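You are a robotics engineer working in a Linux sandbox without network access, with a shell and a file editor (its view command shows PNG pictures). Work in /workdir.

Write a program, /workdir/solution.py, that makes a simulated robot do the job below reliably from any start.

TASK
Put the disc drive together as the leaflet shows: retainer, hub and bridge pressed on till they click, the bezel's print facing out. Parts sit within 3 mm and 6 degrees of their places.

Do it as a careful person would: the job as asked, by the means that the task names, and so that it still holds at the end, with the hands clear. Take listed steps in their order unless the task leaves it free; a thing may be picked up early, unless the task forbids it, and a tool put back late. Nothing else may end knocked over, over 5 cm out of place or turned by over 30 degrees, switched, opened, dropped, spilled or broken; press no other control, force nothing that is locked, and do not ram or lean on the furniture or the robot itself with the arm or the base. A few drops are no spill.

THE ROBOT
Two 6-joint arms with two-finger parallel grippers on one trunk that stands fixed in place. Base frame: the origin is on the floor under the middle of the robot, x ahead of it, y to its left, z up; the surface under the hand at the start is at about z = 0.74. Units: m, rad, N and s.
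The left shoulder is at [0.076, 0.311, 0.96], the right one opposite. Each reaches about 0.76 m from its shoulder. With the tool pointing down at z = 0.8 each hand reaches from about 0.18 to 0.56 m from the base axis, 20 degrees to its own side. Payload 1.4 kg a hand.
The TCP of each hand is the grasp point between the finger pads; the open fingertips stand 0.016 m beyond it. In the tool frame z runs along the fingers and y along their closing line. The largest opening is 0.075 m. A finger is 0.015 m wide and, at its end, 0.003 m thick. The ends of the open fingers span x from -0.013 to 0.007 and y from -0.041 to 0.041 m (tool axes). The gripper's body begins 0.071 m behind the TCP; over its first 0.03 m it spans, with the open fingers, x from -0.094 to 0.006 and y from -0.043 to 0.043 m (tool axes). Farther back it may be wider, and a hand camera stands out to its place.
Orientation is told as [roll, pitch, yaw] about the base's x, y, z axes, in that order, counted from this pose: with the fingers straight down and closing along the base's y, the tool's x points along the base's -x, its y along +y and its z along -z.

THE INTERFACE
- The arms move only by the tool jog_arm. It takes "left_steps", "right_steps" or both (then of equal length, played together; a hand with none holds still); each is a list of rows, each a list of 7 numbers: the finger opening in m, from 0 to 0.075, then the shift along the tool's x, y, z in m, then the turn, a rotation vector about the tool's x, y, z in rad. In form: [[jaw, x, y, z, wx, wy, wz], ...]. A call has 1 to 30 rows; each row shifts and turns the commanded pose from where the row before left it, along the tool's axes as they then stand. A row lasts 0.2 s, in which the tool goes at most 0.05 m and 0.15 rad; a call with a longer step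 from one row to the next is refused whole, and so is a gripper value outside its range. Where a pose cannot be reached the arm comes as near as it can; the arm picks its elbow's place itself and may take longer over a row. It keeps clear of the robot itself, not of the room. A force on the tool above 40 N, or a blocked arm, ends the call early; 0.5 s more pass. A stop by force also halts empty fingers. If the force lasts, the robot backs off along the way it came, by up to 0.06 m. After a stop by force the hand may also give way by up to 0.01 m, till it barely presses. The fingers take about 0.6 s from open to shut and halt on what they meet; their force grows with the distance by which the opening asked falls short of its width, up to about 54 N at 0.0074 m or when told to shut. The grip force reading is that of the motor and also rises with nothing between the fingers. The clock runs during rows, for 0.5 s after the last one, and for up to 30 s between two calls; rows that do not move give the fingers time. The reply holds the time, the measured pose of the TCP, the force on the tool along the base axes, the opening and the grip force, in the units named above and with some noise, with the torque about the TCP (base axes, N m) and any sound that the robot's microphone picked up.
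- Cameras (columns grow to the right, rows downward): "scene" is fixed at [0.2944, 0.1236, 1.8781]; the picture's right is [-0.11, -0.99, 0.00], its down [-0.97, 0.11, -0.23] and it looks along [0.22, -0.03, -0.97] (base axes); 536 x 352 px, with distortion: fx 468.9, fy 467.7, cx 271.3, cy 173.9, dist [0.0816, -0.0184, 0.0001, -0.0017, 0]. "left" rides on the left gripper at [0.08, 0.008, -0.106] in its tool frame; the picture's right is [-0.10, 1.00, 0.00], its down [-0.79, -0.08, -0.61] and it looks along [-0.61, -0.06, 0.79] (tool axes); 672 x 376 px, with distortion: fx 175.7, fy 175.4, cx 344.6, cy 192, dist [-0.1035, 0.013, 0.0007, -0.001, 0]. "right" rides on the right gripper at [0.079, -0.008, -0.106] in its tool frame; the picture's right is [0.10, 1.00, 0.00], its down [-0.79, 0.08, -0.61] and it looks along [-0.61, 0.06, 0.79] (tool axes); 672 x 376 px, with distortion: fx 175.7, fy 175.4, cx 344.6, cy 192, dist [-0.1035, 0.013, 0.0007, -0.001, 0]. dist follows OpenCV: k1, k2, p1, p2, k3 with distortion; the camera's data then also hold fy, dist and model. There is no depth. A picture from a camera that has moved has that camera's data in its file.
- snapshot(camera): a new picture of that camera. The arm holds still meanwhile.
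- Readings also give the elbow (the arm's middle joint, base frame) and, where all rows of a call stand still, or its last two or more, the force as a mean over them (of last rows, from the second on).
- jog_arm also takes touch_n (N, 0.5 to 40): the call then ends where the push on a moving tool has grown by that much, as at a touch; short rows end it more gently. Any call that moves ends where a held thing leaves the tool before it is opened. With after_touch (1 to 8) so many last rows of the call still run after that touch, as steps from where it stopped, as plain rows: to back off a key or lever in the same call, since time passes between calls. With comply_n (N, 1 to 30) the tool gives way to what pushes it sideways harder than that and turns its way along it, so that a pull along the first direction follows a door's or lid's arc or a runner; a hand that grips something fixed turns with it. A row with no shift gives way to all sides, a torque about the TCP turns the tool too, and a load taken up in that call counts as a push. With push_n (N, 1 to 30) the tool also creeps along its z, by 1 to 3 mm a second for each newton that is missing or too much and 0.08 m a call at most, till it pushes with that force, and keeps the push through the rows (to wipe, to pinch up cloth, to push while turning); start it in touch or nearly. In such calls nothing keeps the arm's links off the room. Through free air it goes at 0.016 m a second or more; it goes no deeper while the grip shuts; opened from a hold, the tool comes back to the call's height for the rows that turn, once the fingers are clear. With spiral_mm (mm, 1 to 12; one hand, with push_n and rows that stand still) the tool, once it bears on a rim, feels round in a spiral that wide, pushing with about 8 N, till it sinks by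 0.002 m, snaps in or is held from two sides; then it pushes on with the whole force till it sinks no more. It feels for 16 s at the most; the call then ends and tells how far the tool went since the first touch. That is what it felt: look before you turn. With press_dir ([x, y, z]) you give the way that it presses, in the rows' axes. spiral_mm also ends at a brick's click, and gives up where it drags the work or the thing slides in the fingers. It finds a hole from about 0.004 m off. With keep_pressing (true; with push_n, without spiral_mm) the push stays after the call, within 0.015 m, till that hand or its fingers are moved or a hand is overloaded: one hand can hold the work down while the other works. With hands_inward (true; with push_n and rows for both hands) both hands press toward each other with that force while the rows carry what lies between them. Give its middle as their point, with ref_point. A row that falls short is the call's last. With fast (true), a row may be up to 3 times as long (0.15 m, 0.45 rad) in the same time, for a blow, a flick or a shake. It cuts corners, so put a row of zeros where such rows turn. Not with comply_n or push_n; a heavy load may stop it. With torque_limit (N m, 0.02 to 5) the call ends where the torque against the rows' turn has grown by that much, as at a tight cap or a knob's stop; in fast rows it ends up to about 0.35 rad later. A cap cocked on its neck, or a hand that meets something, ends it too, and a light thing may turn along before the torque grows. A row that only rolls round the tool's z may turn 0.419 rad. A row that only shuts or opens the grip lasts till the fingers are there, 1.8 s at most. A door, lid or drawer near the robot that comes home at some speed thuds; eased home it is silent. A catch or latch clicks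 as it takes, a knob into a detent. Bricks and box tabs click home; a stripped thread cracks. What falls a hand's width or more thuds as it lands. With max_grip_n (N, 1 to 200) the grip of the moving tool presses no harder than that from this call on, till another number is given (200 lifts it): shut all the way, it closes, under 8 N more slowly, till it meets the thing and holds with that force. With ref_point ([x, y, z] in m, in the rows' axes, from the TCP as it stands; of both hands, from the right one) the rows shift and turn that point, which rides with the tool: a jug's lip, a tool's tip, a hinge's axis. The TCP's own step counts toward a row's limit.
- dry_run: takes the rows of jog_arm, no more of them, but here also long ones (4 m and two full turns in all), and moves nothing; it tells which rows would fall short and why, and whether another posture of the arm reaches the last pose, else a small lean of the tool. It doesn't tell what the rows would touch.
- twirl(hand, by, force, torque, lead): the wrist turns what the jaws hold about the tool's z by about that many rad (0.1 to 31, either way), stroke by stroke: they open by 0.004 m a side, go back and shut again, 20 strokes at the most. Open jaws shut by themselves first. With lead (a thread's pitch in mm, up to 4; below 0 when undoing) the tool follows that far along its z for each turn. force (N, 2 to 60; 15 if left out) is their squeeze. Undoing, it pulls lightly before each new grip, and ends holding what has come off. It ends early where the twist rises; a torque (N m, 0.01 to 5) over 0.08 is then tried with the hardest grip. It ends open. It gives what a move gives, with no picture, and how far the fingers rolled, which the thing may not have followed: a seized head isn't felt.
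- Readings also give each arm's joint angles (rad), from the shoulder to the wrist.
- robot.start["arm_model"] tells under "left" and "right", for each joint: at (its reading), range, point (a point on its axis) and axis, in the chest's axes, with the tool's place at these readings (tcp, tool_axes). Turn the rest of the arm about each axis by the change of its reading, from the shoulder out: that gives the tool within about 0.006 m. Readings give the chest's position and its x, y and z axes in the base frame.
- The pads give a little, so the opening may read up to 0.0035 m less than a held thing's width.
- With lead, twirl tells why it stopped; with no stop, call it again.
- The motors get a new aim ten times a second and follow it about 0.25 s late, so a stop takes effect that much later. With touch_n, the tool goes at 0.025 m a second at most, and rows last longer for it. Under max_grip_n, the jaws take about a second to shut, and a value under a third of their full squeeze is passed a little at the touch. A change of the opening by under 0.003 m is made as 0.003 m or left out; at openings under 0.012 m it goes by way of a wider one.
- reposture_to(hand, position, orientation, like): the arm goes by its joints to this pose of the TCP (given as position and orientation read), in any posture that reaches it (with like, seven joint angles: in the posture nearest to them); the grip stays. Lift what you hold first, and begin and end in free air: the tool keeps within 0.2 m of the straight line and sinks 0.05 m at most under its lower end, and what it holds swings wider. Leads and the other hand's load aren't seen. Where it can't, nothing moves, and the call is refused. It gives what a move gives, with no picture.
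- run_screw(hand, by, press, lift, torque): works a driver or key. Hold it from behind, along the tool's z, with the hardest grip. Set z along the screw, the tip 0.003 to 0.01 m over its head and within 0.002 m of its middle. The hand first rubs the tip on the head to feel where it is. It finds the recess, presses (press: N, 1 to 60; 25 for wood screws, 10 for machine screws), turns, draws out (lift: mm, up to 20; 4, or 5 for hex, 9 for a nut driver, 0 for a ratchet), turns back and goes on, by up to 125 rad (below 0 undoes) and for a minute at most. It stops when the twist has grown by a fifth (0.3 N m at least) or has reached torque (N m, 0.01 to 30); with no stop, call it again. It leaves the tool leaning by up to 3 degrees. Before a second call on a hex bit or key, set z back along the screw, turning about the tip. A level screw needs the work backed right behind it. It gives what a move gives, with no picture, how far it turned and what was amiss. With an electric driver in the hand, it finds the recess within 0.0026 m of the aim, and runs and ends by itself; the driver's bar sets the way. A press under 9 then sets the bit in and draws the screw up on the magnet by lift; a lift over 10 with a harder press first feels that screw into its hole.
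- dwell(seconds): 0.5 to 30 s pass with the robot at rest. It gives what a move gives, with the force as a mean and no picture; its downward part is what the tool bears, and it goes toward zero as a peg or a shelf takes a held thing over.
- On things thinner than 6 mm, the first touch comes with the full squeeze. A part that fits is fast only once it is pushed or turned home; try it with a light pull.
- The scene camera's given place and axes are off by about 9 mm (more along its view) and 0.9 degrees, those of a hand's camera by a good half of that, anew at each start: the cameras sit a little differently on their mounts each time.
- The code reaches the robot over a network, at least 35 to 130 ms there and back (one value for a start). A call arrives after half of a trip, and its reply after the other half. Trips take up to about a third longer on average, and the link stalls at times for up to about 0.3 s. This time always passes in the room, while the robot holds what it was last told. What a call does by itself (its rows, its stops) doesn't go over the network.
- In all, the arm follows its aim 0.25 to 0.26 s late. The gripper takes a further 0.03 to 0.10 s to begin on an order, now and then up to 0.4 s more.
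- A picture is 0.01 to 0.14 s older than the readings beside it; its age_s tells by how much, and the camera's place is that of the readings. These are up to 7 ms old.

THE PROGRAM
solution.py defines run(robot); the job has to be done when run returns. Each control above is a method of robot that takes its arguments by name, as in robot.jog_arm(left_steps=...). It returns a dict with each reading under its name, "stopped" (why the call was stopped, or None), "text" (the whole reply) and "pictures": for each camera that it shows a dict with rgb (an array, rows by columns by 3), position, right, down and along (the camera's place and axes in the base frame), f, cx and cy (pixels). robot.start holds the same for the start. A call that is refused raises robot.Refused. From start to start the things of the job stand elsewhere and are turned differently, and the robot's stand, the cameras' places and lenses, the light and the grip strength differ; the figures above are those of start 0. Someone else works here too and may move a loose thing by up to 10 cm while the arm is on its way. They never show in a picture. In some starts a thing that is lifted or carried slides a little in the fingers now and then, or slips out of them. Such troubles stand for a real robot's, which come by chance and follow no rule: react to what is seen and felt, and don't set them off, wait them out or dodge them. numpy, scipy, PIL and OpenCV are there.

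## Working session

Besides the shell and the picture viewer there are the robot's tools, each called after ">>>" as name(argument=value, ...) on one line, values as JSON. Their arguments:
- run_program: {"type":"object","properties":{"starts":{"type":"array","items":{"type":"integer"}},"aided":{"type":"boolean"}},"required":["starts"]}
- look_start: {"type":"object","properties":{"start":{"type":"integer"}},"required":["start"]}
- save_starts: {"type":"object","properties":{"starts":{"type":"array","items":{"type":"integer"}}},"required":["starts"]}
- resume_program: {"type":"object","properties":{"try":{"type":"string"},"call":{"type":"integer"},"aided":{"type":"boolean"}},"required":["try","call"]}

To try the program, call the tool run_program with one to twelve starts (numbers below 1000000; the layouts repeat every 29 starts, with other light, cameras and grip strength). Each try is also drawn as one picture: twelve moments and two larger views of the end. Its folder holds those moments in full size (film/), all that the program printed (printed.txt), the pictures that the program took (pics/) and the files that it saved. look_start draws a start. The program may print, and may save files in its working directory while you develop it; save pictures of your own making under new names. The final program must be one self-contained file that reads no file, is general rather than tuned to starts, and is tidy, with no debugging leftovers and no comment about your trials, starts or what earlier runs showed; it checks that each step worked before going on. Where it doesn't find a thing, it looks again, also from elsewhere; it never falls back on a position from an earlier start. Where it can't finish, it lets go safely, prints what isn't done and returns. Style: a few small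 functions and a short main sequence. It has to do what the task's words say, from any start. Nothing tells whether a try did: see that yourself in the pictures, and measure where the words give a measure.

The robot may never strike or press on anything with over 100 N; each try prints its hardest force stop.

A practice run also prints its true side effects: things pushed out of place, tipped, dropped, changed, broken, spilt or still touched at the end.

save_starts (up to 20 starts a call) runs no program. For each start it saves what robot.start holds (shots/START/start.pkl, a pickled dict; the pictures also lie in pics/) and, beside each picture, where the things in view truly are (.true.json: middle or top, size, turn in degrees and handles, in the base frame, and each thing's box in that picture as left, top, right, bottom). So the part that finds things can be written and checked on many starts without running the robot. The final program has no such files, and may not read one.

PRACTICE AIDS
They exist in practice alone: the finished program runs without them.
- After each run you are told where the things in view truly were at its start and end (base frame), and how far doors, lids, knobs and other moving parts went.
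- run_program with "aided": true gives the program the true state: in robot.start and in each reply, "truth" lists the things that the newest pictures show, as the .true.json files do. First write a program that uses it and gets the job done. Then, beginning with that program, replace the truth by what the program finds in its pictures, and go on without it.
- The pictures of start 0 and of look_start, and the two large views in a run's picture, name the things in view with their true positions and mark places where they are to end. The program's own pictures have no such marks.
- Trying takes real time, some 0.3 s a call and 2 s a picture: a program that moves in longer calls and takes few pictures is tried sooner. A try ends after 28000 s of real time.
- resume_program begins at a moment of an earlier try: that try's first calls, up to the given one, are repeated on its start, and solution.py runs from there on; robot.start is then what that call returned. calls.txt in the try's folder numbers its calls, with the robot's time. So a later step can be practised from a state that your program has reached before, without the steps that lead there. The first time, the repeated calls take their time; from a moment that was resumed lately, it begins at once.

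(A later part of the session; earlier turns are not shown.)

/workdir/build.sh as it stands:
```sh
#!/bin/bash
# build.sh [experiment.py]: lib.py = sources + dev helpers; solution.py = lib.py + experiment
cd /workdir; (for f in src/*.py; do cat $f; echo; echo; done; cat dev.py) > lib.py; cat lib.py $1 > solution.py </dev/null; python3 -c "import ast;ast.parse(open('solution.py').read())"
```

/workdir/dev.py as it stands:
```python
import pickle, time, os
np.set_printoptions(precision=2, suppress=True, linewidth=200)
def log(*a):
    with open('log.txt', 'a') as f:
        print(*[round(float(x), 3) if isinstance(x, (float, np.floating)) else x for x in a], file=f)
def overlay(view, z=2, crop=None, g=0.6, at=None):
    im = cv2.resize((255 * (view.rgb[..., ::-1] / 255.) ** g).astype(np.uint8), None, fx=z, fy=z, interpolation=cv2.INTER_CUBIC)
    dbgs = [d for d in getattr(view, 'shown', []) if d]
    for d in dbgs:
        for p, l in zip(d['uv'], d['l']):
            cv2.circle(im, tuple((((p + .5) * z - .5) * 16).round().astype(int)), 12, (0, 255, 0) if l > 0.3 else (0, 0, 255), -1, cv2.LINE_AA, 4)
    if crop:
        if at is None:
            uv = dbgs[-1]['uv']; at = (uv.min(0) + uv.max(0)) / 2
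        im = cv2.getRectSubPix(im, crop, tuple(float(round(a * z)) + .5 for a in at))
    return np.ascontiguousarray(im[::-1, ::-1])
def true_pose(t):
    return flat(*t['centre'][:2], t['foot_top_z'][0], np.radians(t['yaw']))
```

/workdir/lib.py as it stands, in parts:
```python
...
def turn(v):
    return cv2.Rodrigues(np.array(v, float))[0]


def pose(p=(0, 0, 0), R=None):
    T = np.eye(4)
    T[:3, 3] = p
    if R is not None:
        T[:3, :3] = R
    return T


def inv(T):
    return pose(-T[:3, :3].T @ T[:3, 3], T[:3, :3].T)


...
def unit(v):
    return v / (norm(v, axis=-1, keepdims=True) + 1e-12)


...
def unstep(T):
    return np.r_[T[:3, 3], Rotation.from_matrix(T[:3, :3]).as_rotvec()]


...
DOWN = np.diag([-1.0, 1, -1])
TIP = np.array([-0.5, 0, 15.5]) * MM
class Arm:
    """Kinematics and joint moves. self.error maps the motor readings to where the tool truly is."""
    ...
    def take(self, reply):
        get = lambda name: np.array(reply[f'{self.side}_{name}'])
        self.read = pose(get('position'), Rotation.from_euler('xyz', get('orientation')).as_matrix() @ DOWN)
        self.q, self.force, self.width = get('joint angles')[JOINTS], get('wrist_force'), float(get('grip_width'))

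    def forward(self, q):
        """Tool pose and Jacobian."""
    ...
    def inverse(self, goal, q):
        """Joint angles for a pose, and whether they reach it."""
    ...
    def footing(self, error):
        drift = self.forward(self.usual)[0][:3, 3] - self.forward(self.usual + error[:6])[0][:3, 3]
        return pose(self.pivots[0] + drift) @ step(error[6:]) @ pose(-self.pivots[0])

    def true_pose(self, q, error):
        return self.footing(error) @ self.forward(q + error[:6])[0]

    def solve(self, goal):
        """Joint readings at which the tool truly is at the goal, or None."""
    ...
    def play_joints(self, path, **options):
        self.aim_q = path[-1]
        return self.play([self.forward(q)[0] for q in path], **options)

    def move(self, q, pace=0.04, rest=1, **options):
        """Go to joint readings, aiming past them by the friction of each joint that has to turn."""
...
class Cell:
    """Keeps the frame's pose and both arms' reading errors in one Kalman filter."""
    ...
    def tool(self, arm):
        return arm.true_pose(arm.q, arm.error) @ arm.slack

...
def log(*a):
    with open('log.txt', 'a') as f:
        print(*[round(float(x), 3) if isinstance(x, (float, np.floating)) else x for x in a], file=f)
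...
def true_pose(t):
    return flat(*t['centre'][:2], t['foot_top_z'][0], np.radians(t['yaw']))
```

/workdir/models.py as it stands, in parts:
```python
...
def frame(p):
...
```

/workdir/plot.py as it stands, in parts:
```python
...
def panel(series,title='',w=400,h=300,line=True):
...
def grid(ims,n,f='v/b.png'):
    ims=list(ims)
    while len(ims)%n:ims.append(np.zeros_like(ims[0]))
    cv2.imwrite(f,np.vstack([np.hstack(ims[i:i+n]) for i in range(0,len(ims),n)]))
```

```bash
cd /workdir; cat runs/009*/log.txt
```

```text
mount left 0.605 [  3.71   4.57  -5.69  -3.06  -4.82 -10.92]
mount right 0.581 [ 7.07 -6.32  0.53  7.16 -2.77 14.25]
go [ 4.79  2.69 10.33 -3.61  2.28 14.15] [  0.21  23.31 -27.33 -16.39 -13.28 -29.15] None [-8.4  4.3 -3.2]
look 0 0.583 4.655 slack [ 0.49  0.52 -1.58  2.97 -3.2  -1.52] tip [  12.49 -153.63  154.67]
look 1 0.579 12.093 slack [-0.94  0.08 -1.41  1.63 -6.6   3.32] tip [  13.64 -151.21  156.29]
look 2 0.581 3.896 slack [-0.61  0.08 -0.95  1.37 -4.3   2.45] tip [  13.57 -151.13  156.34]
[  4.3  -11.08 -11.38 -81.12 -46.84 -37.1   -0.52  -1.2   -1.44  -2.43  -1.51  -1.62]
go [-0.66  0.19  8.   17.99  0.5   1.21] [ -4.34  25.81 -25.     2.01  10.5   13.79] None [-11.6   6.1  -0.7]
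look 0 0.576 15.286 slack [ 0.81 -0.27 -0.63  8.91  0.62  0.54] tip [   3.53 -109.51   67.13]
look 1 0.596 20.715 slack [ -1.36  -0.28  -1.49   7.81 -10.19  -0.57] tip [   4.99 -106.23   68.94]
look 2 0.575 10.616 slack [-0.71 -0.1  -0.79  6.44 -8.35 -0.58] tip [   4.99 -106.2    68.9 ]
[   9.63   -0.1     3.79 -105.7   -33.98  -30.47   -1.65    1.29   -2.23  -16.08    1.01   -2.76]
go [2.2  6.43 3.51 3.09 3.46 2.63] [ -7.2  -32.43  13.49 -23.09   7.54 -17.63] None [ 8.2 -4.2 -0.6]
look 0 0.604 29.033 slack [ 2.9  -0.37  0.65  6.8   8.53  2.5 ] tip [  4.08 -55.51  58.73]
look 1 0.595 21.244 slack [ 2.28 -0.37  0.47  5.64  7.19  2.64] tip [  4.11 -55.52  58.78]
look 2 0.593 14.327 slack [ 1.68 -0.28  0.33  4.88  6.03  2.51] tip [  4.1  -55.52  58.8 ]
[   5.99    8.73   23.64 -132.69  -28.53  -36.49   -1.63    2.5    -1.47  -21.65    4.68   -1.33]
go [ 1.82  7.43  1.97 22.24 -1.06  0.45] [ -1.82 -33.43  15.03 -42.24   1.06  -0.45] None [ 9.8 -3.2 -1.3]
look 0 0.631 5.051 slack [-0.24  0.99  0.41  4.54  2.44  1.68] tip [  4.09 -55.32  60.69]
look 1 0.633 52.268 slack [ -3.79   0.71   1.19   4.82 -15.01   1.93] tip [  5.63 -51.25  60.92]
look 2 0.619 53.502 slack [ -3.9    0.76   1.16   6.22 -13.19   1.51] tip [  5.71 -50.76  60.91]
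[  5.13  10.58 -12.7  -99.33 -30.24 -38.72  -1.66   2.88  -1.54 -21.22   5.07  -1.54]
go [ 0.12 -5.18 10.21 -2.61  0.46  1.15] [ -5.12  31.18 -27.21   2.61  10.54  -1.15] None [-11.    3.6  -0.2]
look 0 0.592 30.367 slack [ 2.78 -1.    0.43  9.71  5.99  7.8 ] tip [ 4.07 -7.47 72.65]
look 1 0.608 40.946 slack [ 3.53 -0.93  1.61  9.36  8.57  7.27] tip [ 3.88 -7.89 71.09]
look 2 0.609 36.266 slack [ 3.27 -0.92  1.53  8.76  8.43  7.14] tip [ 3.91 -7.83 71.09]
[   0.31   14.42  -13.09 -100.75  -28.59  -39.44   -1.54    3.28   -2.05  -23.92    5.03    0.01]
go [-1.81 13.28 -6.16  3.55  6.21 -0.15] [ -3.19 -39.28  23.16  16.45  -6.21  15.15] None [ 9.5 -2.6 -1.2]
look 0 0.548 13.976 slack [-0.99 -0.95 -1.55  2.98 -1.06  0.33] tip [-91.08 -98.82  75.4 ]
look 1 0.539 5.139 slack [ 0.24 -0.67 -1.19  2.19  3.49 -1.24] tip [ -91.29 -100.27   75.16]
look 2 0.539 3.411 slack [ 0.18 -0.6  -1.07  1.29  3.46 -0.95] tip [ -91.24 -100.3    75.22]
[   0.76   29.56   -6.79 -112.37  -41.48  -33.69   -2.52    3.33   -3.91  -16.71   -6.26   -2.48]
go [ 3.99 -0.78 14.54 -2.98 -1.4   2.66] [  1.01  26.78 -31.54  22.98  -9.6  -17.66] None [-11.6   6.8  -1.4]
look 0 0.618 28.836 slack [ 3.91  0.58 -0.07  7.78  5.62  2.82] tip [ 106.96 -102.06   69.63]
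look 1 0.64 33.409 slack [ 4.15  0.72 -0.36  7.18  8.74  3.21] tip [ 106.39 -102.77   69.61]
look 2 0.632 17.993 slack [ 2.56  0.75 -1.04  6.51  6.26  2.78] tip [ 106.84 -102.05   70.46]
[  -2.87   30.26    6.45 -124.2   -46.23  -21.51   -2.56    2.02   -3.94  -12.52   -8.63   -1.86]
go [-6.04 14.02 -8.11 17.12  5.58  0.06] [  1.04 -40.02  25.11   2.88   5.42  -0.06] None [ 8.7 -3.4 -1.7]
look 0 0.593 25.544 slack [-1.55  2.28  0.15  2.32  2.66 -8.39] tip [   4.36 -117.48   35.04]
look 1 0.576 20.883 slack [-1.3   2.1   0.09  2.98  2.91 -7.47] tip [   4.34 -117.48   35.08]
look 2 0.572 16.386 slack [-1.05  1.85  0.03  3.12  2.96 -6.75] tip [   4.36 -117.52   35.12]
[  -5.4    26.69    0.4  -111.23  -50.76  -21.08   -5.57    8.81   -4.94   -8.67  -12.52    3.24]
go [ 0.7   2.89 -1.65  5.25 -4.59 -3.04] [ -5.7  -28.89  18.65 -25.25   4.59  18.04] None [ 7.8 -2.2 -1.4]
look  0.624 4.984 slack [-0.8  -0.12 -0.52  5.22  6.74  3.16] tip [ -63.48 -144.37   39.16]
part [404.27 231.07 741.  ] 0.073 [0.404, 0.225, 0.747]
go [ 1.54  6.9   3.7  -3.36  1.96  2.98] [ -6.54  19.1   13.3  -16.64   9.04  12.02] None [ 1.6 -0.7  3.7]
look  0.5 7.257 slack [-1.02 -0.12  0.04 11.6  -0.01  9.12] tip [ -71.54 -144.02   15.67]
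part [405.1  235.5  740.99] 0.149 [0.404, 0.225, 0.747]
go [-0.8   7.14 -9.75  9.19 -0.42 -2.13] [ -4.2  -33.14  -7.25  10.81  11.42  17.13] None [-0.7 -1.  -4.1]
look  0.456 1.968 slack [ 0.22 -0.46 -0.46  2.91  5.36  2.55] tip [ -76.51 -143.58   18.81]
part [404.69 243.65 741.42] 0.359 [0.404, 0.225, 0.747]
go [3.8  1.24 0.16 5.62 2.91 2.76] [ -8.8   24.76  16.84 -25.62 -13.91 -17.76] None [ 1.1 -2.3  7.4]
look  0.54 3.406 slack [-1.33  0.66 -0.01  6.49  3.65  3.71] tip [ -84.88 -143.22    0.96]
clock: 30.2
left_position: [0.4026, 0.2379, 0.7552]
left_orientation: [0.086, -0.106, -0.159]
left_wrist_force: [0.5, 1.1, 6.5]
left_mean force: [0.62, -0.49, 6.06]
left_moment: [0.08, 0.05, 0.1]
left_grip_width: 0.0133
left_gripper_force: 13.4
left_joint angles: [0.215, 0.658, 0.0, 1.897, 0.485, 1.662, 0.056]
left_elbow: [0.2369, 0.261, 1.1691]
right_position: [0.3159, -0.106, 0.9576]
right_orientation: [-0.002, -0.004, 0.014]
right_wrist_force: [-0.1, -0.2, -0.2]
right_mean force: [-0.2, -0.05, 0.03]
right_moment: [-0.02, 0.01, -0.01]
right_grip_width: 0.075
right_gripper_force: 0.1
right_joint angles: [0.578, 0.328, 0.0, 1.529, 1.283, 1.574, 0.564]
right_elbow: [0.1478, -0.243, 1.21]
left joints allow a turn about the tool's z of: [2.094, -2.094]
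chest position: [-0.0001, 0.0001, 0.96]
chest axes: [[1.0, 0.0, 0.0001], [0.0, 1.0, 0.0], [-0.0001, 0.0, 1.0]]
look  0.601 5.031 slack [-1.01  1.03 -0.78  0.54  3.57  1.23] tip [ -91.94 -142.59    1.42]
part [404.26 247.25 741.39] 0.178
held [   -0.32    -4.71    17.26  1456.56 -2599.3   -177.03]
go [ -0.83   9.72 -14.24  10.66   0.88   0.23] [  0.83 -35.72  -2.76   9.34 -11.88  14.77] None [-0.6  0.6 -4. ]
go [ -2.25  13.05 -44.42  14.52   0.7    0.51] [  7.25  12.95  27.42   5.48 -11.7  -15.51] None [-6.5  2.8  1.6]
look  0.599 67.039 slack [ -2.97   1.86  -5.08  -1.49 -15.76  -3.46] tip [-45.13  -1.06  63.69]
part in frame [-40.63  -0.96  62.14] 0.163 [{'name': 'orange damper', 'centre': [0.269, 0.316, 0.745], 'size': [0.014, 0.014, 0.011], 'yaw': -170.0, 'tilt': 0, 'foot_top_z': [0.74, 0.751]}, {'name': 'orange damper', 'centre': [0.55, 0.185, 0.81], 'size': [0.014, 0.014, 0.011], 'yaw': -56.0, 'tilt': 2, 'foot_top_z': [0.804, 0.816]}]
go [ -3.31   8.25 -11.96   9.15   4.99  -2.83] [  8.31  17.75  28.96 -29.15  -4.99 -12.17] None [1.5 0.2 1.6]
look  0.605 13.343 slack [ 1.34  1.19 -0.28  3.51  3.47 -3.99] tip [-48.1  -13.42  24.95]
part in frame [-43.5  -13.28  23.38] 0.158 [{'name': 'orange damper', 'centre': [0.269, 0.316, 0.745], 'size': [0.014, 0.014, 0.011], 'yaw': -170.0, 'tilt': 0, 'foot_top_z': [0.74, 0.751]}, {'name': 'orange damper', 'centre': [0.537, 0.188, 0.772], 'size': [0.014, 0.014, 0.011], 'yaw': -56.0, 'tilt': 2, 'foot_top_z': [0.766, 0.778]}]
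go [-0.84 12.44  2.31 -3.73  0.25  0.91] [  5.84 -38.44  14.69 -16.27  -0.25  -0.91] None [15.3 -3.  -1.9]
look  0.589 11.429 slack [ 1.2   1.18 -0.1   2.71  7.36 -4.03] tip [-45.95 -11.51  24.77]
part in frame [-41.44 -11.83  23.1 ] 0.145 [{'name': 'orange damper', 'centre': [0.269, 0.316, 0.745], 'size': [0.014, 0.014, 0.011], 'yaw': -170.0, 'tilt': 0, 'foot_top_z': [0.74, 0.751]}, {'name': 'orange damper', 'centre': [0.539, 0.185, 0.772], 'size': [0.014, 0.014, 0.011], 'yaw': -57.0, 'tilt': 1, 'foot_top_z': [0.766, 0.777]}]
clock: 60.2
left_position: [0.5545, 0.1845, 0.7583]
left_orientation: [0.063, -0.209, -0.213]
left_wrist_force: [5.1, -3.1, 8.2]
left_mean force: [-2.16, 0.3, 6.94]
left_moment: [0.05, -0.09, 0.11]
left_grip_width: 0.0133
left_gripper_force: 13.5
left_joint angles: [0.25, 1.131, 0.0, 0.962, 0.841, 1.641, 0.035]
left_elbow: [0.311, 0.236, 1.0719]
right_position: [0.3159, -0.106, 0.9576]
right_orientation: [-0.002, -0.004, 0.014]
right_wrist_force: [-0.9, 0.1, -1.5]
right_mean force: [-0.12, -0.07, -0.05]
right_moment: [0.0, 0.03, -0.01]
right_grip_width: 0.075
right_gripper_force: 0.1
right_joint angles: [0.578, 0.328, 0.0, 1.529, 1.283, 1.574, 0.564]
right_elbow: [0.1478, -0.243, 1.21]
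left joints allow a turn about the tool's z of: [2.094, -2.094]
the left tool went since the first touch: [-0.0002, -0.0001, 0.0]
chest position: [-0.0002, 0.0, 0.96]
chest axes: [[1.0, 0.0, 0.0002], [0.0, 1.0, 0.0001], [-0.0002, -0.0001, 1.0]]
look  0.53 45.396 slack [ 0.3  -3.95 -0.89  0.57  4.69 -3.12] tip [-37.02   7.96   6.12]
[{'name': 'drive frame', 'centre': [0.548, 0.142, 0.768], 'size': [0.15, 0.214, 0.054], 'yaw': -90.0, 'tilt': 0, 'foot_top_z': [0.741, 0.795]}, {'name': 'orange damper', 'centre': [0.269, 0.316, 0.745], 'size': [0.014, 0.014, 0.011], 'yaw': -170.0, 'tilt': 0, 'foot_top_z': [0.74, 0.751]}, {'name': 'orange damper', 'centre': [0.559, 0.179, 0.753], 'size': [0.014, 0.014, 0.011], 'yaw': -57.0, 'tilt': 6, 'foot_top_z': [0.747, 0.759]}]
```

```bash
cd /workdir; cat runs/009*/calls.txt | cut -c1-110 | head -60 | awk 'NR<10||NR>30'; python3 -c "
import cv2;from plot import grid
grid([cv2.imread(f'runs/009_start15/{n}.png')[100:650,300:1050] for n in 'abcd'],2)"
```

```text
1 3.2 s jog_arm
2 3.2 s snapshot
3 3.7 s snapshot
4 3.9 s snapshot
5 5.5 s jog_arm
6 5.5 s snapshot
7 5.8 s snapshot
8 6.1 s snapshot
9 7.6 s jog_arm
31 19.1 s snapshot
32 19.4 s snapshot
33 21.3 s jog_arm
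34 21.4 s snapshot
35 23.0 s jog_arm
36 23.0 s snapshot
37 24.5 s jog_arm
38 24.6 s snapshot
39 27.4 s jog_arm
40 27.5 s snapshot
41 30.2 s jog_arm
42 30.3 s snapshot
43 32.3 s jog_arm
44 34.7 s jog_arm
45 34.9 s snapshot
46 36.8 s jog_arm
47 36.8 s snapshot
48 38.2 s jog_arm
49 38.3 s snapshot
50 60.2 s jog_arm
51 60.2 s snapshot
```

View /workdir/v/b.png

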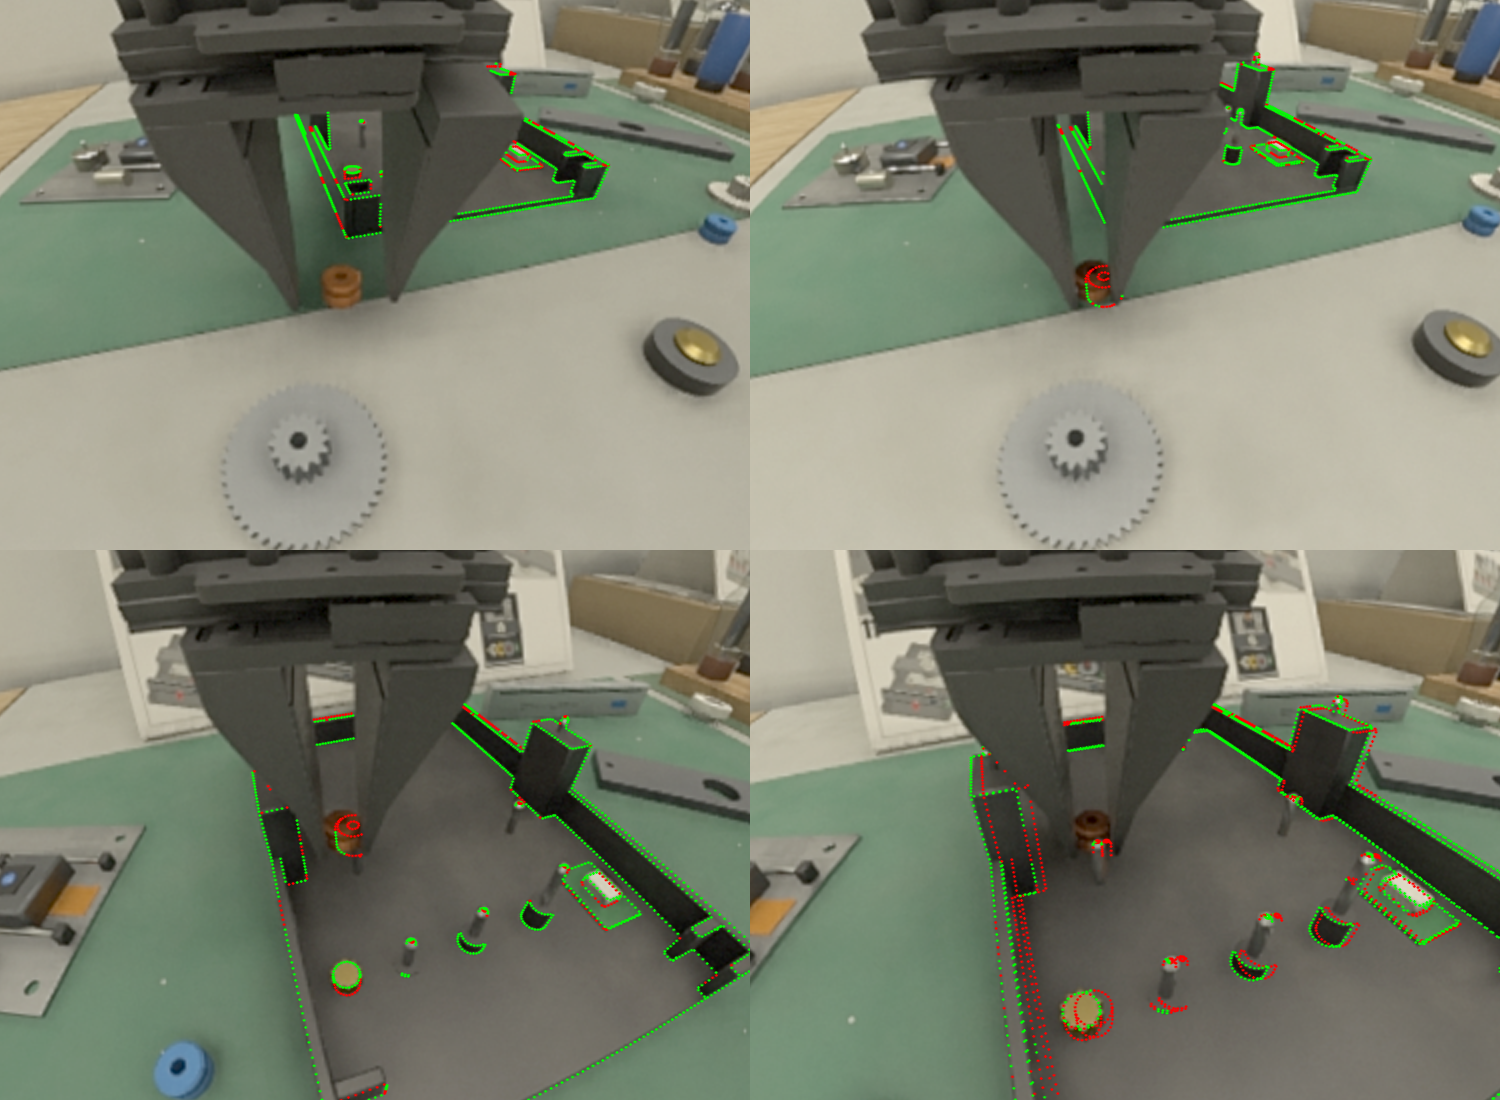

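```bash
cd /workdir && cat > exp/common.py <<'E'
def tip_pose(arm,p,pitch=0,roll=0):
    out=np.array(p)-arm.pivots[0];R=turn((0,0,np.arctan2(out[1],out[0])))@turn((0,pitch,0))@turn((0,0,roll))@DOWN
    T=pose(p-R@TIP,R)
    return T if pitch<-.7 or arm.solve(pose(unit(out*[1,1,0])*.03)@T) is not None else tip_pose(arm,p,pitch-.1,roll)
E
cat > exp/e2.py <<'E'
def run(robot):
    c=Cell(robot,robot.start);L,R=c.arms;tr=robot.start['truth'];c.frame=true_pose(tr[0]);rng=np.random.default_rng(int(c.frame[0,3]*1e3));data=[]
    a=L if c.frame[1,3]>0 else R;b=R if a is L else L
    b.move(b.solve(pose((.25,.35*b.mirror,.95),DOWN)))
    def look():
        v=c.look(a);return (inv(c.frame)@c.tool(a),v.quality)
    f=c.frame[:3,3]
    for d in [(-.2,0,.16),(-.16,0,.08)]:
        a.move(a.solve(tip_pose(a,f+d)),rest=2);a.play_joints([a.q]);look()
    q0=a.q.copy();t0=time.time()
    for i in range(90):
        q=a.inverse(a.read,a.q)[0];n=i%3+1
        sg=np.where(rng.standard_normal(6)*.015>q-q0,1,-1);amp=sg*(a.friction+rng.uniform(0,[.03,.018,.014][n-1],6))
        a.play_joints([q+amp]*n+[q]);q1=a.inverse(a.read,a.q)[0]
        data.append(dict(q=q,amp=amp,n=n,q1=q1,qj=a.q,read=a.read,force=a.force,see=look() if i<45 else None))
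    pickle.dump((a.side,a.error,c.frame,data),open('d.pkl','wb'));print(time.time()-t0)
E
./build.sh "exp/common.py exp/e2.py"
```

```text
(no output)
```

>>> run_program(starts=[15,26,18,21], aided=true)

```text
start 15: the program ran to its end; ended at 125 s after 142 calls; force stops 0; side effects: none; picture: runs/010_start15/film.png
truly, at the start (base frame, m): drive frame middle [0.548, 0.14, 0.768], turned -90.0 degrees; orange damper middle [0.269, 0.316, 0.745], turned -170.0 degrees; orange damper middle [0.404, 0.225, 0.747], turned -68.0 degrees; blue damper middle [0.478, 0.254, 0.747], turned -162.0 degrees; blue damper middle [0.392, 0.025, 0.745], turned 140.0 degrees; white gear middle [0.416, -0.031, 0.748], turned 158.0 degrees; yellow gear middle [0.306, -0.084, 0.747], turned -118.0 degrees; grey gear middle [0.346, 0.249, 0.747], turned -56.0 degrees; laser deck middle [0.573, 0.346, 0.752], turned 164.0 degrees; white disc clamp middle [0.604, -0.165, 0.749], turned 77.0 degrees; front bezel middle [0.643, -0.031, 0.755], turned -102.0 degrees; red gear retainer middle [0.395, -0.091, 0.746], turned -176.0 degrees; black spindle hub middle [0.339, 0.117, 0.746], turned -169.0 degrees; clamp bridge middle [0.521, -0.048, 0.745], turned 50.0 degrees; small red valve middle [0.454, -0.231, 0.784], turned -82.0 degrees; small red valve middle [0.518, -0.231, 0.784], turned -102.0 degrees
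truly, at the end (base frame, m): drive frame middle [0.548, 0.14, 0.768], turned -90.0 degrees; orange damper middle [0.269, 0.316, 0.745], turned -170.0 degrees; orange damper middle [0.404, 0.225, 0.747], turned -68.0 degrees; blue damper middle [0.478, 0.254, 0.747], turned -162.0 degrees; blue damper middle [0.392, 0.025, 0.745], turned 140.0 degrees; white gear middle [0.416, -0.031, 0.748], turned 158.0 degrees; yellow gear middle [0.306, -0.084, 0.747], turned -118.0 degrees; grey gear middle [0.346, 0.249, 0.747], turned -56.0 degrees; laser deck middle [0.573, 0.346, 0.752], turned 164.0 degrees; white disc clamp middle [0.604, -0.165, 0.749], turned 77.0 degrees; front bezel middle [0.643, -0.031, 0.755], turned -102.0 degrees; red gear retainer middle [0.395, -0.091, 0.746], turned -176.0 degrees; black spindle hub middle [0.339, 0.117, 0.746], turned -169.0 degrees; clamp bridge middle [0.521, -0.048, 0.745], turned 50.0 degrees; small red valve middle [0.454, -0.231, 0.784], turned -82.0 degrees; blue can capacitor middle [0.518, -0.295, 0.79], turned -72.0 degrees
134.43724727630615

start 26: the program crashed; ended at 37 s after 44 calls; force stops 0; side effects: none; picture: runs/010_start26/film.png
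truly, at the start (base frame, m): drive frame middle [0.458, -0.052, 0.768], turned -90.0 degrees; orange damper middle [0.261, 0.155, 0.745], turned 38.0 degrees; blue damper middle [0.31, 0.218, 0.745], turned 79.0 degrees; blue damper middle [0.308, 0.037, 0.745], turned 160.0 degrees; white gear middle [0.459, -0.259, 0.748], turned 45.0 degrees; yellow gear middle [0.533, -0.204, 0.748], turned -100.0 degrees; grey gear middle [0.395, -0.345, 0.748], turned -138.0 degrees; laser deck middle [0.558, 0.135, 0.752], turned -100.0 degrees; white disc clamp middle [0.371, -0.171, 0.748], turned 92.0 degrees; front bezel middle [0.682, -0.308, 0.755], turned -127.0 degrees; red gear retainer middle [0.379, -0.23, 0.745], turned -29.0 degrees; black spindle hub middle [0.275, -0.011, 0.746], turned 99.0 degrees; clamp bridge middle [0.643, -0.082, 0.745], turned 67.0 degrees; small red valve middle [0.454, -0.431, 0.784], turned -82.0 degrees; small red valve middle [0.518, -0.431, 0.784], turned -102.0 degrees; blue can capacitor middle [0.582, -0.431, 0.79], turned -84.0 degrees
truly, at the end (base frame, m): drive frame middle [0.458, -0.052, 0.768], turned -90.0 degrees; orange damper middle [0.261, 0.155, 0.745], turned 38.0 degrees; orange damper middle [0.642, 0.251, 0.745], turned -172.0 degrees; blue damper middle [0.31, 0.218, 0.745], turned 79.0 degrees; blue damper middle [0.308, 0.037, 0.745], turned 160.0 degrees; white gear middle [0.459, -0.259, 0.748], turned 45.0 degrees; yellow gear middle [0.533, -0.204, 0.748], turned -100.0 degrees; grey gear middle [0.395, -0.345, 0.748], turned -138.0 degrees; laser deck middle [0.558, 0.135, 0.752], turned -100.0 degrees; white disc clamp middle [0.371, -0.171, 0.748], turned 92.0 degrees; front bezel middle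 [0.682, -0.308, 0.755], turned -127.0 degrees; red gear retainer middle [0.379, -0.23, 0.745], turned -29.0 degrees; black spindle hub middle [0.275, -0.011, 0.746], turned 99.0 degrees; clamp bridge middle [0.643, -0.082, 0.745], turned 67.0 degrees; white caddy middle [0.36, 0.395, 0.756], turned -90.0 degrees; red lens brush middle [0.515, 0.555, 0.79], turned 90.0 degrees
Traceback (most recent call last):
  File "solution.py", line 546, in run
    a.play_joints([q+amp]*n+[q]);q1=a.inverse(a.read,a.q)[0]
    ~~~~~~~~~~~~~^^^^^^^^^^^^^^^
  File "solution.py", line 426, in play_joints
    return self.play([self.forward(q)[0] for q in path], **options)
           ~~~~~~~~~^^^^^^^^^^^^^^^^^^^^^^^^^^^^^^^^^^^^^^^^^^^^^^^
  File "solution.py", line 417, in play
    reply = self.robot.jog_arm(**{self.side + '_steps': rows}, **options)
Refused: row 1 steps farther than a row can; nothing moved

start 18: the program crashed; ended at 74 s after 86 calls; force stops 0; side effects: none; picture: runs/010_start18/film.png
truly, at the start (base frame, m): drive frame middle [0.535, 0.005, 0.768], turned -92.0 degrees; orange damper middle [0.321, 0.042, 0.745], turned 160.0 degrees; orange damper middle [0.362, 0.065, 0.745], turned 15.0 degrees; blue damper middle [0.606, 0.113, 0.747], turned 26.0 degrees; blue damper middle [0.433, 0.141, 0.747], turned 126.0 degrees; white gear middle [0.642, -0.31, 0.748], turned 71.0 degrees; yellow gear middle [0.42, -0.153, 0.748], turned 86.0 degrees; grey gear middle [0.481, -0.194, 0.748], turned 165.0 degrees; laser deck middle [0.606, 0.223, 0.752], turned 16.0 degrees; white disc clamp middle [0.499, -0.124, 0.75], turned 88.0 degrees; front bezel middle [0.315, -0.172, 0.754], turned -28.0 degrees; red gear retainer middle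 [0.439, -0.294, 0.747], turned -72.0 degrees; black spindle hub middle [0.37, -0.061, 0.746], turned -153.0 degrees; clamp bridge middle [0.609, -0.199, 0.745], turned -90.0 degrees; small red valve middle [0.454, -0.381, 0.784], turned -82.0 degrees; white caddy middle [0.36, 0.445, 0.756], turned -90.0 degrees
truly, at the end (base frame, m): drive frame middle [0.535, 0.005, 0.768], turned -92.0 degrees; orange damper middle [0.321, 0.042, 0.745], turned 160.0 degrees; orange damper middle [0.362, 0.065, 0.745], turned 15.0 degrees; blue damper middle [0.606, 0.113, 0.747], turned 26.0 degrees; blue damper middle [0.433, 0.141, 0.747], turned 126.0 degrees; white gear middle [0.642, -0.31, 0.748], turned 71.0 degrees; yellow gear middle [0.42, -0.153, 0.748], turned 86.0 degrees; grey gear middle [0.481, -0.194, 0.748], turned 165.0 degrees; laser deck middle [0.606, 0.223, 0.752], turned 16.0 degrees; white disc clamp middle [0.499, -0.124, 0.75], turned 88.0 degrees; front bezel middle [0.315, -0.172, 0.754], turned -28.0 degrees; red gear retainer middle [0.439, -0.294, 0.747], turned -72.0 degrees; black spindle hub middle [0.37, -0.061, 0.746], turned -153.0 degrees; clamp bridge middle [0.609, -0.199, 0.745], turned -90.0 degrees; small red valve middle [0.454, -0.381, 0.784], turned -82.0 degrees; small red valve middle [0.518, -0.381, 0.784], turned -102.0 degrees
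Traceback (most recent call last):
  File "solution.py", line 546, in run
    a.play_joints([q+amp]*n+[q]);q1=a.inverse(a.read,a.q)[0]
    ~~~~~~~~~~~~~^^^^^^^^^^^^^^^
  File "solution.py", line 426, in play_joints
    return self.play([self.forward(q)[0] for q in path], **options)
           ~~~~~~~~~^^^^^^^^^^^^^^^^^^^^^^^^^^^^^^^^^^^^^^^^^^^^^^^
  File "solution.py", line 417, in play
    reply = self.robot.jog_arm(**{self.side + '_steps': rows}, **options)
Refused: row 2 steps farther than a row can; nothing moved

start 21: the program ran to its end; ended at 127 s after 142 calls; force stops 0; side effects: none; picture: runs/010_start21/film.png
truly, at the start (base frame, m): drive frame middle [0.559, 0.014, 0.768], turned -89.0 degrees; orange damper middle [0.447, 0.143, 0.747], turned 169.0 degrees; orange damper middle [0.374, 0.02, 0.745], turned 62.0 degrees; blue damper middle [0.405, 0.07, 0.747], turned -8.0 degrees; blue damper middle [0.438, 0.247, 0.747], turned 177.0 degrees; white gear middle [0.418, -0.14, 0.748], turned -120.0 degrees; yellow gear middle [0.598, -0.239, 0.748], turned -174.0 degrees; grey gear middle [0.333, -0.169, 0.747], turned -32.0 degrees; laser deck middle [0.578, 0.265, 0.752], turned 39.0 degrees; white disc clamp middle [0.394, 0.118, 0.749], turned -163.0 degrees; front bezel middle [0.66, -0.21, 0.755], turned -91.0 degrees; red gear retainer middle [0.318, 0.057, 0.745], turned -140.0 degrees; black spindle hub middle [0.587, 0.136, 0.748], turned 170.0 degrees; clamp bridge middle [0.504, -0.197, 0.745], turned 107.0 degrees; small red valve middle [0.454, -0.331, 0.784], turned -82.0 degrees; small red valve middle [0.518, -0.331, 0.784], turned -102.0 degrees
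truly, at the end (base frame, m): drive frame middle [0.559, 0.014, 0.768], turned -89.0 degrees; orange damper middle [0.447, 0.143, 0.747], turned 169.0 degrees; orange damper middle [0.374, 0.02, 0.745], turned 62.0 degrees; blue damper middle [0.405, 0.07, 0.747], turned -8.0 degrees; blue damper middle [0.438, 0.247, 0.747], turned 177.0 degrees; white gear middle [0.418, -0.14, 0.748], turned -120.0 degrees; yellow gear middle [0.598, -0.239, 0.748], turned -174.0 degrees; grey gear middle [0.333, -0.169, 0.747], turned -32.0 degrees; laser deck middle [0.578, 0.265, 0.752], turned 39.0 degrees; white disc clamp middle [0.394, 0.118, 0.749], turned -163.0 degrees; front bezel middle [0.66, -0.21, 0.755], turned -91.0 degrees; red gear retainer middle [0.318, 0.057, 0.745], turned -140.0 degrees; black spindle hub middle [0.587, 0.136, 0.748], turned 170.0 degrees; clamp bridge middle [0.504, -0.197, 0.745], turned 107.0 degrees; small red valve middle [0.454, -0.331, 0.784], turned -82.0 degrees; blue can capacitor middle [0.518, -0.395, 0.79], turned -72.0 degrees
138.46709060668945
```

```bash
cd /workdir; ls -l --time-style=full-iso runs/*/d.pkl runs/*/log.txt; tail -n1 runs/01*/calls.txt
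```

```text
-rw-r--r-- 1 agent agent  1073 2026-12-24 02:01:06.443121443 +0000 runs/008_start15/log.txt
-rw-r--r-- 1 agent agent  9168 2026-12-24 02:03:47.600690581 +0000 runs/009_start15/log.txt
-rw-r--r-- 1 agent agent 57968 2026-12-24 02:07:52.979108906 +0000 runs/010_start15/d.pkl
-rw-r--r-- 1 agent agent   117 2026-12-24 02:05:29.312430615 +0000 runs/010_start15/log.txt
-rw-r--r-- 1 agent agent   111 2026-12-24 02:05:24.564430828 +0000 runs/010_start18/log.txt
-rw-r--r-- 1 agent agent 57968 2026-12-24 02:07:55.139828303 +0000 runs/010_start21/d.pkl
-rw-r--r-- 1 agent agent   117 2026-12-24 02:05:27.076430715 +0000 runs/010_start21/log.txt
-rw-r--r-- 1 agent agent   111 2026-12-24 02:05:29.308430615 +0000 runs/010_start26/log.txt
==> runs/010_start15/calls.txt <==
142 124.9 s jog_arm

==> runs/010_start18/calls.txt <==
85 73.3 s snapshot

==> runs/010_start21/calls.txt <==
142 126.9 s jog_arm

==> runs/010_start26/calls.txt <==
43 36.8 s snapshot
```

```bash
cd /workdir; cat > an.py <<'E'
from lib import *;from plot import *
ims=[]
for s in (15,21):
    side,err,F,data=pickle.load(open(f'runs/010_start{s}/d.pkl','rb'));a=Arm(None,side,pickle.load(open(f'shots/{s}/start.pkl','rb')))
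    A=np.array([d['amp'] for d in data])*1e3;D=np.array([d['q1']-d['q'] for d in data])*1e3;N=np.array([d['n'] for d in data])
    ims+=[panel([(A[N==n,j],D[N==n,j]) for n in (1,2,3)],f's{s} j{j+1}',270,260,False) for j in range(6)]
    E=np.array([a.inverse(inv(a.footing(err))@F@d['see'][0],d['q1'])[0]-d['q1']-err[:6] for d in data[:45]])*1e3
    ims+=[panel([(D[:45,j],E[:,j])],f'true-read j{j+1}',270,260,False) for j in range(6)]
    X=np.array([unstep(inv(a.true_pose(d['q1'],err))@F@d['see'][0]) for d in data[:45]])*1e3;print(side,data[0]['q'],X.std(0),np.mean([d['see'][1] for d in data[:45]]),np.mean([d['q1']-d['qj'] for d in data],0)*1e3,np.std([d['q1']-d['qj'] for d in data],0)*1e3)
grid(ims,6)
E
python3 an.py
```

```text
left [0.47 0.73 1.43 1.09 1.62 0.01] [0.31 0.51 0.18 1.55 1.53 2.2 ] 0.6154962992656673 [-0.1   0.22 -0.18  0.18 -0.12 -0.02] [0.69 0.83 1.11 1.17 0.76 0.85]
left [ 0.68  0.93  1.05  1.15  1.51 -0.01] [0.36 0.73 0.19 1.3  1.99 2.27] 0.6304882780763553 [-0.22 -0.25  0.43 -0.02  0.06 -0.24] [0.68 1.01 1.4  1.28 0.78 0.9 ]
```

View /workdir/v/b.png

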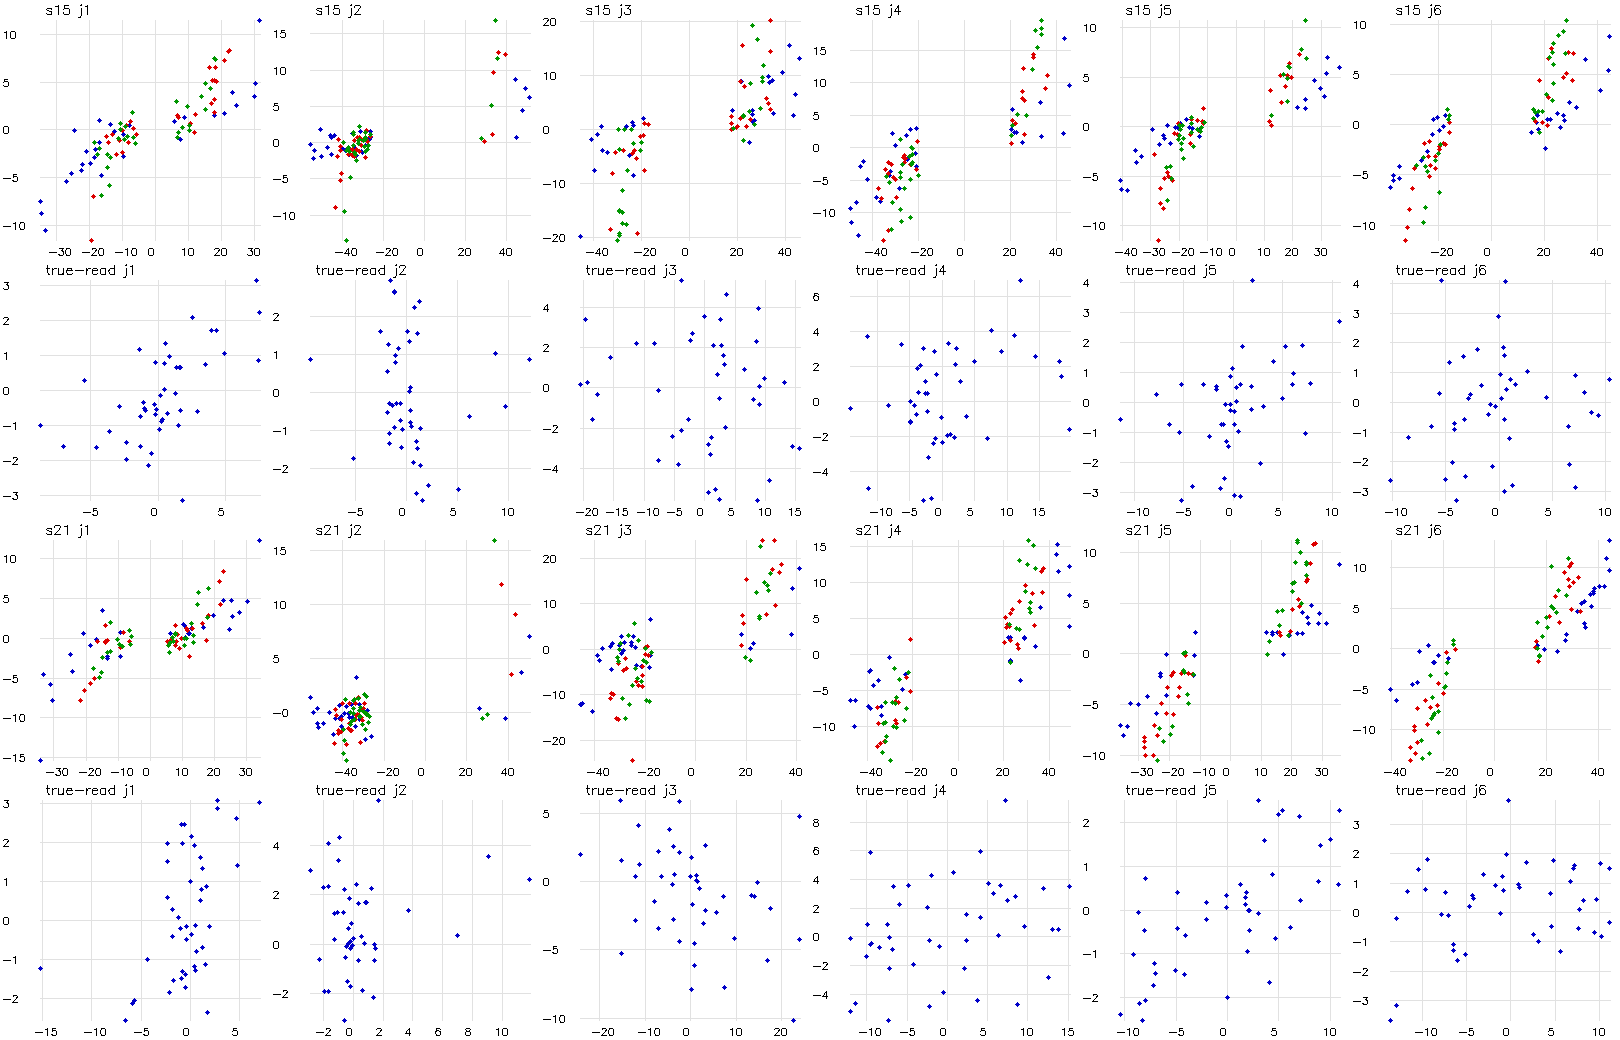

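```bash
cd /workdir
cat > an.py <<'E'
from lib import *;from plot import *
X=[];Y=[];Q=[]
for s in (15,19):
    st,lg=pickle.load(open(f'runs/007_start{s}/log.pkl','rb'))
    for tag,side,r,_,cmd in lg[12:]:
        a=Arm(None,side,st);a.take(r);qc,ok=a.inverse(pose(*cmd),a.q);Jm=a.forward(a.q)[1]
        if ok and abs(qc-a.q).max()<.08:X.append(qc-a.q);Y.append(-Jm.T@np.r_[a.force,r[side+'_moment']]);Q.append(a.q)
X=np.array(X);Y=np.array(Y);print((X*Y).sum(0)/(X*X).sum(0),[np.corrcoef(X[:,j],Y[:,j])[0,1].round(2) for j in range(6)])
E
python3 an.py; ls runs/009_start15/film | head -20; python3 -c "
import cv2,glob;from plot import grid
im=cv2.imread('runs/009_start15/film.png');print(im.shape)
grid([cv2.resize(cv2.imread(f'shots/{s}/pics/000_right.png')[::-1,::-1][60:300,300:672],None,fx=2,fy=2,interpolation=cv2.INTER_CUBIC) for s in (15,11,24,12)],2)"
```

```text
[ 24.34  -2.07  80.36 -29.12   0.46   4.63] [np.float64(0.39), np.float64(-0.23), np.float64(0.74), np.float64(-0.54), np.float64(0.04), np.float64(0.23)]
00_0s.png
01_5s.png
02_5s.png
03_11s.png
04_17s.png
05_23s.png
06_23s.png
07_30s.png
08_37s.png
09_60s.png
10_60s.png
11_60s.png
(1000, 1280, 3)
```

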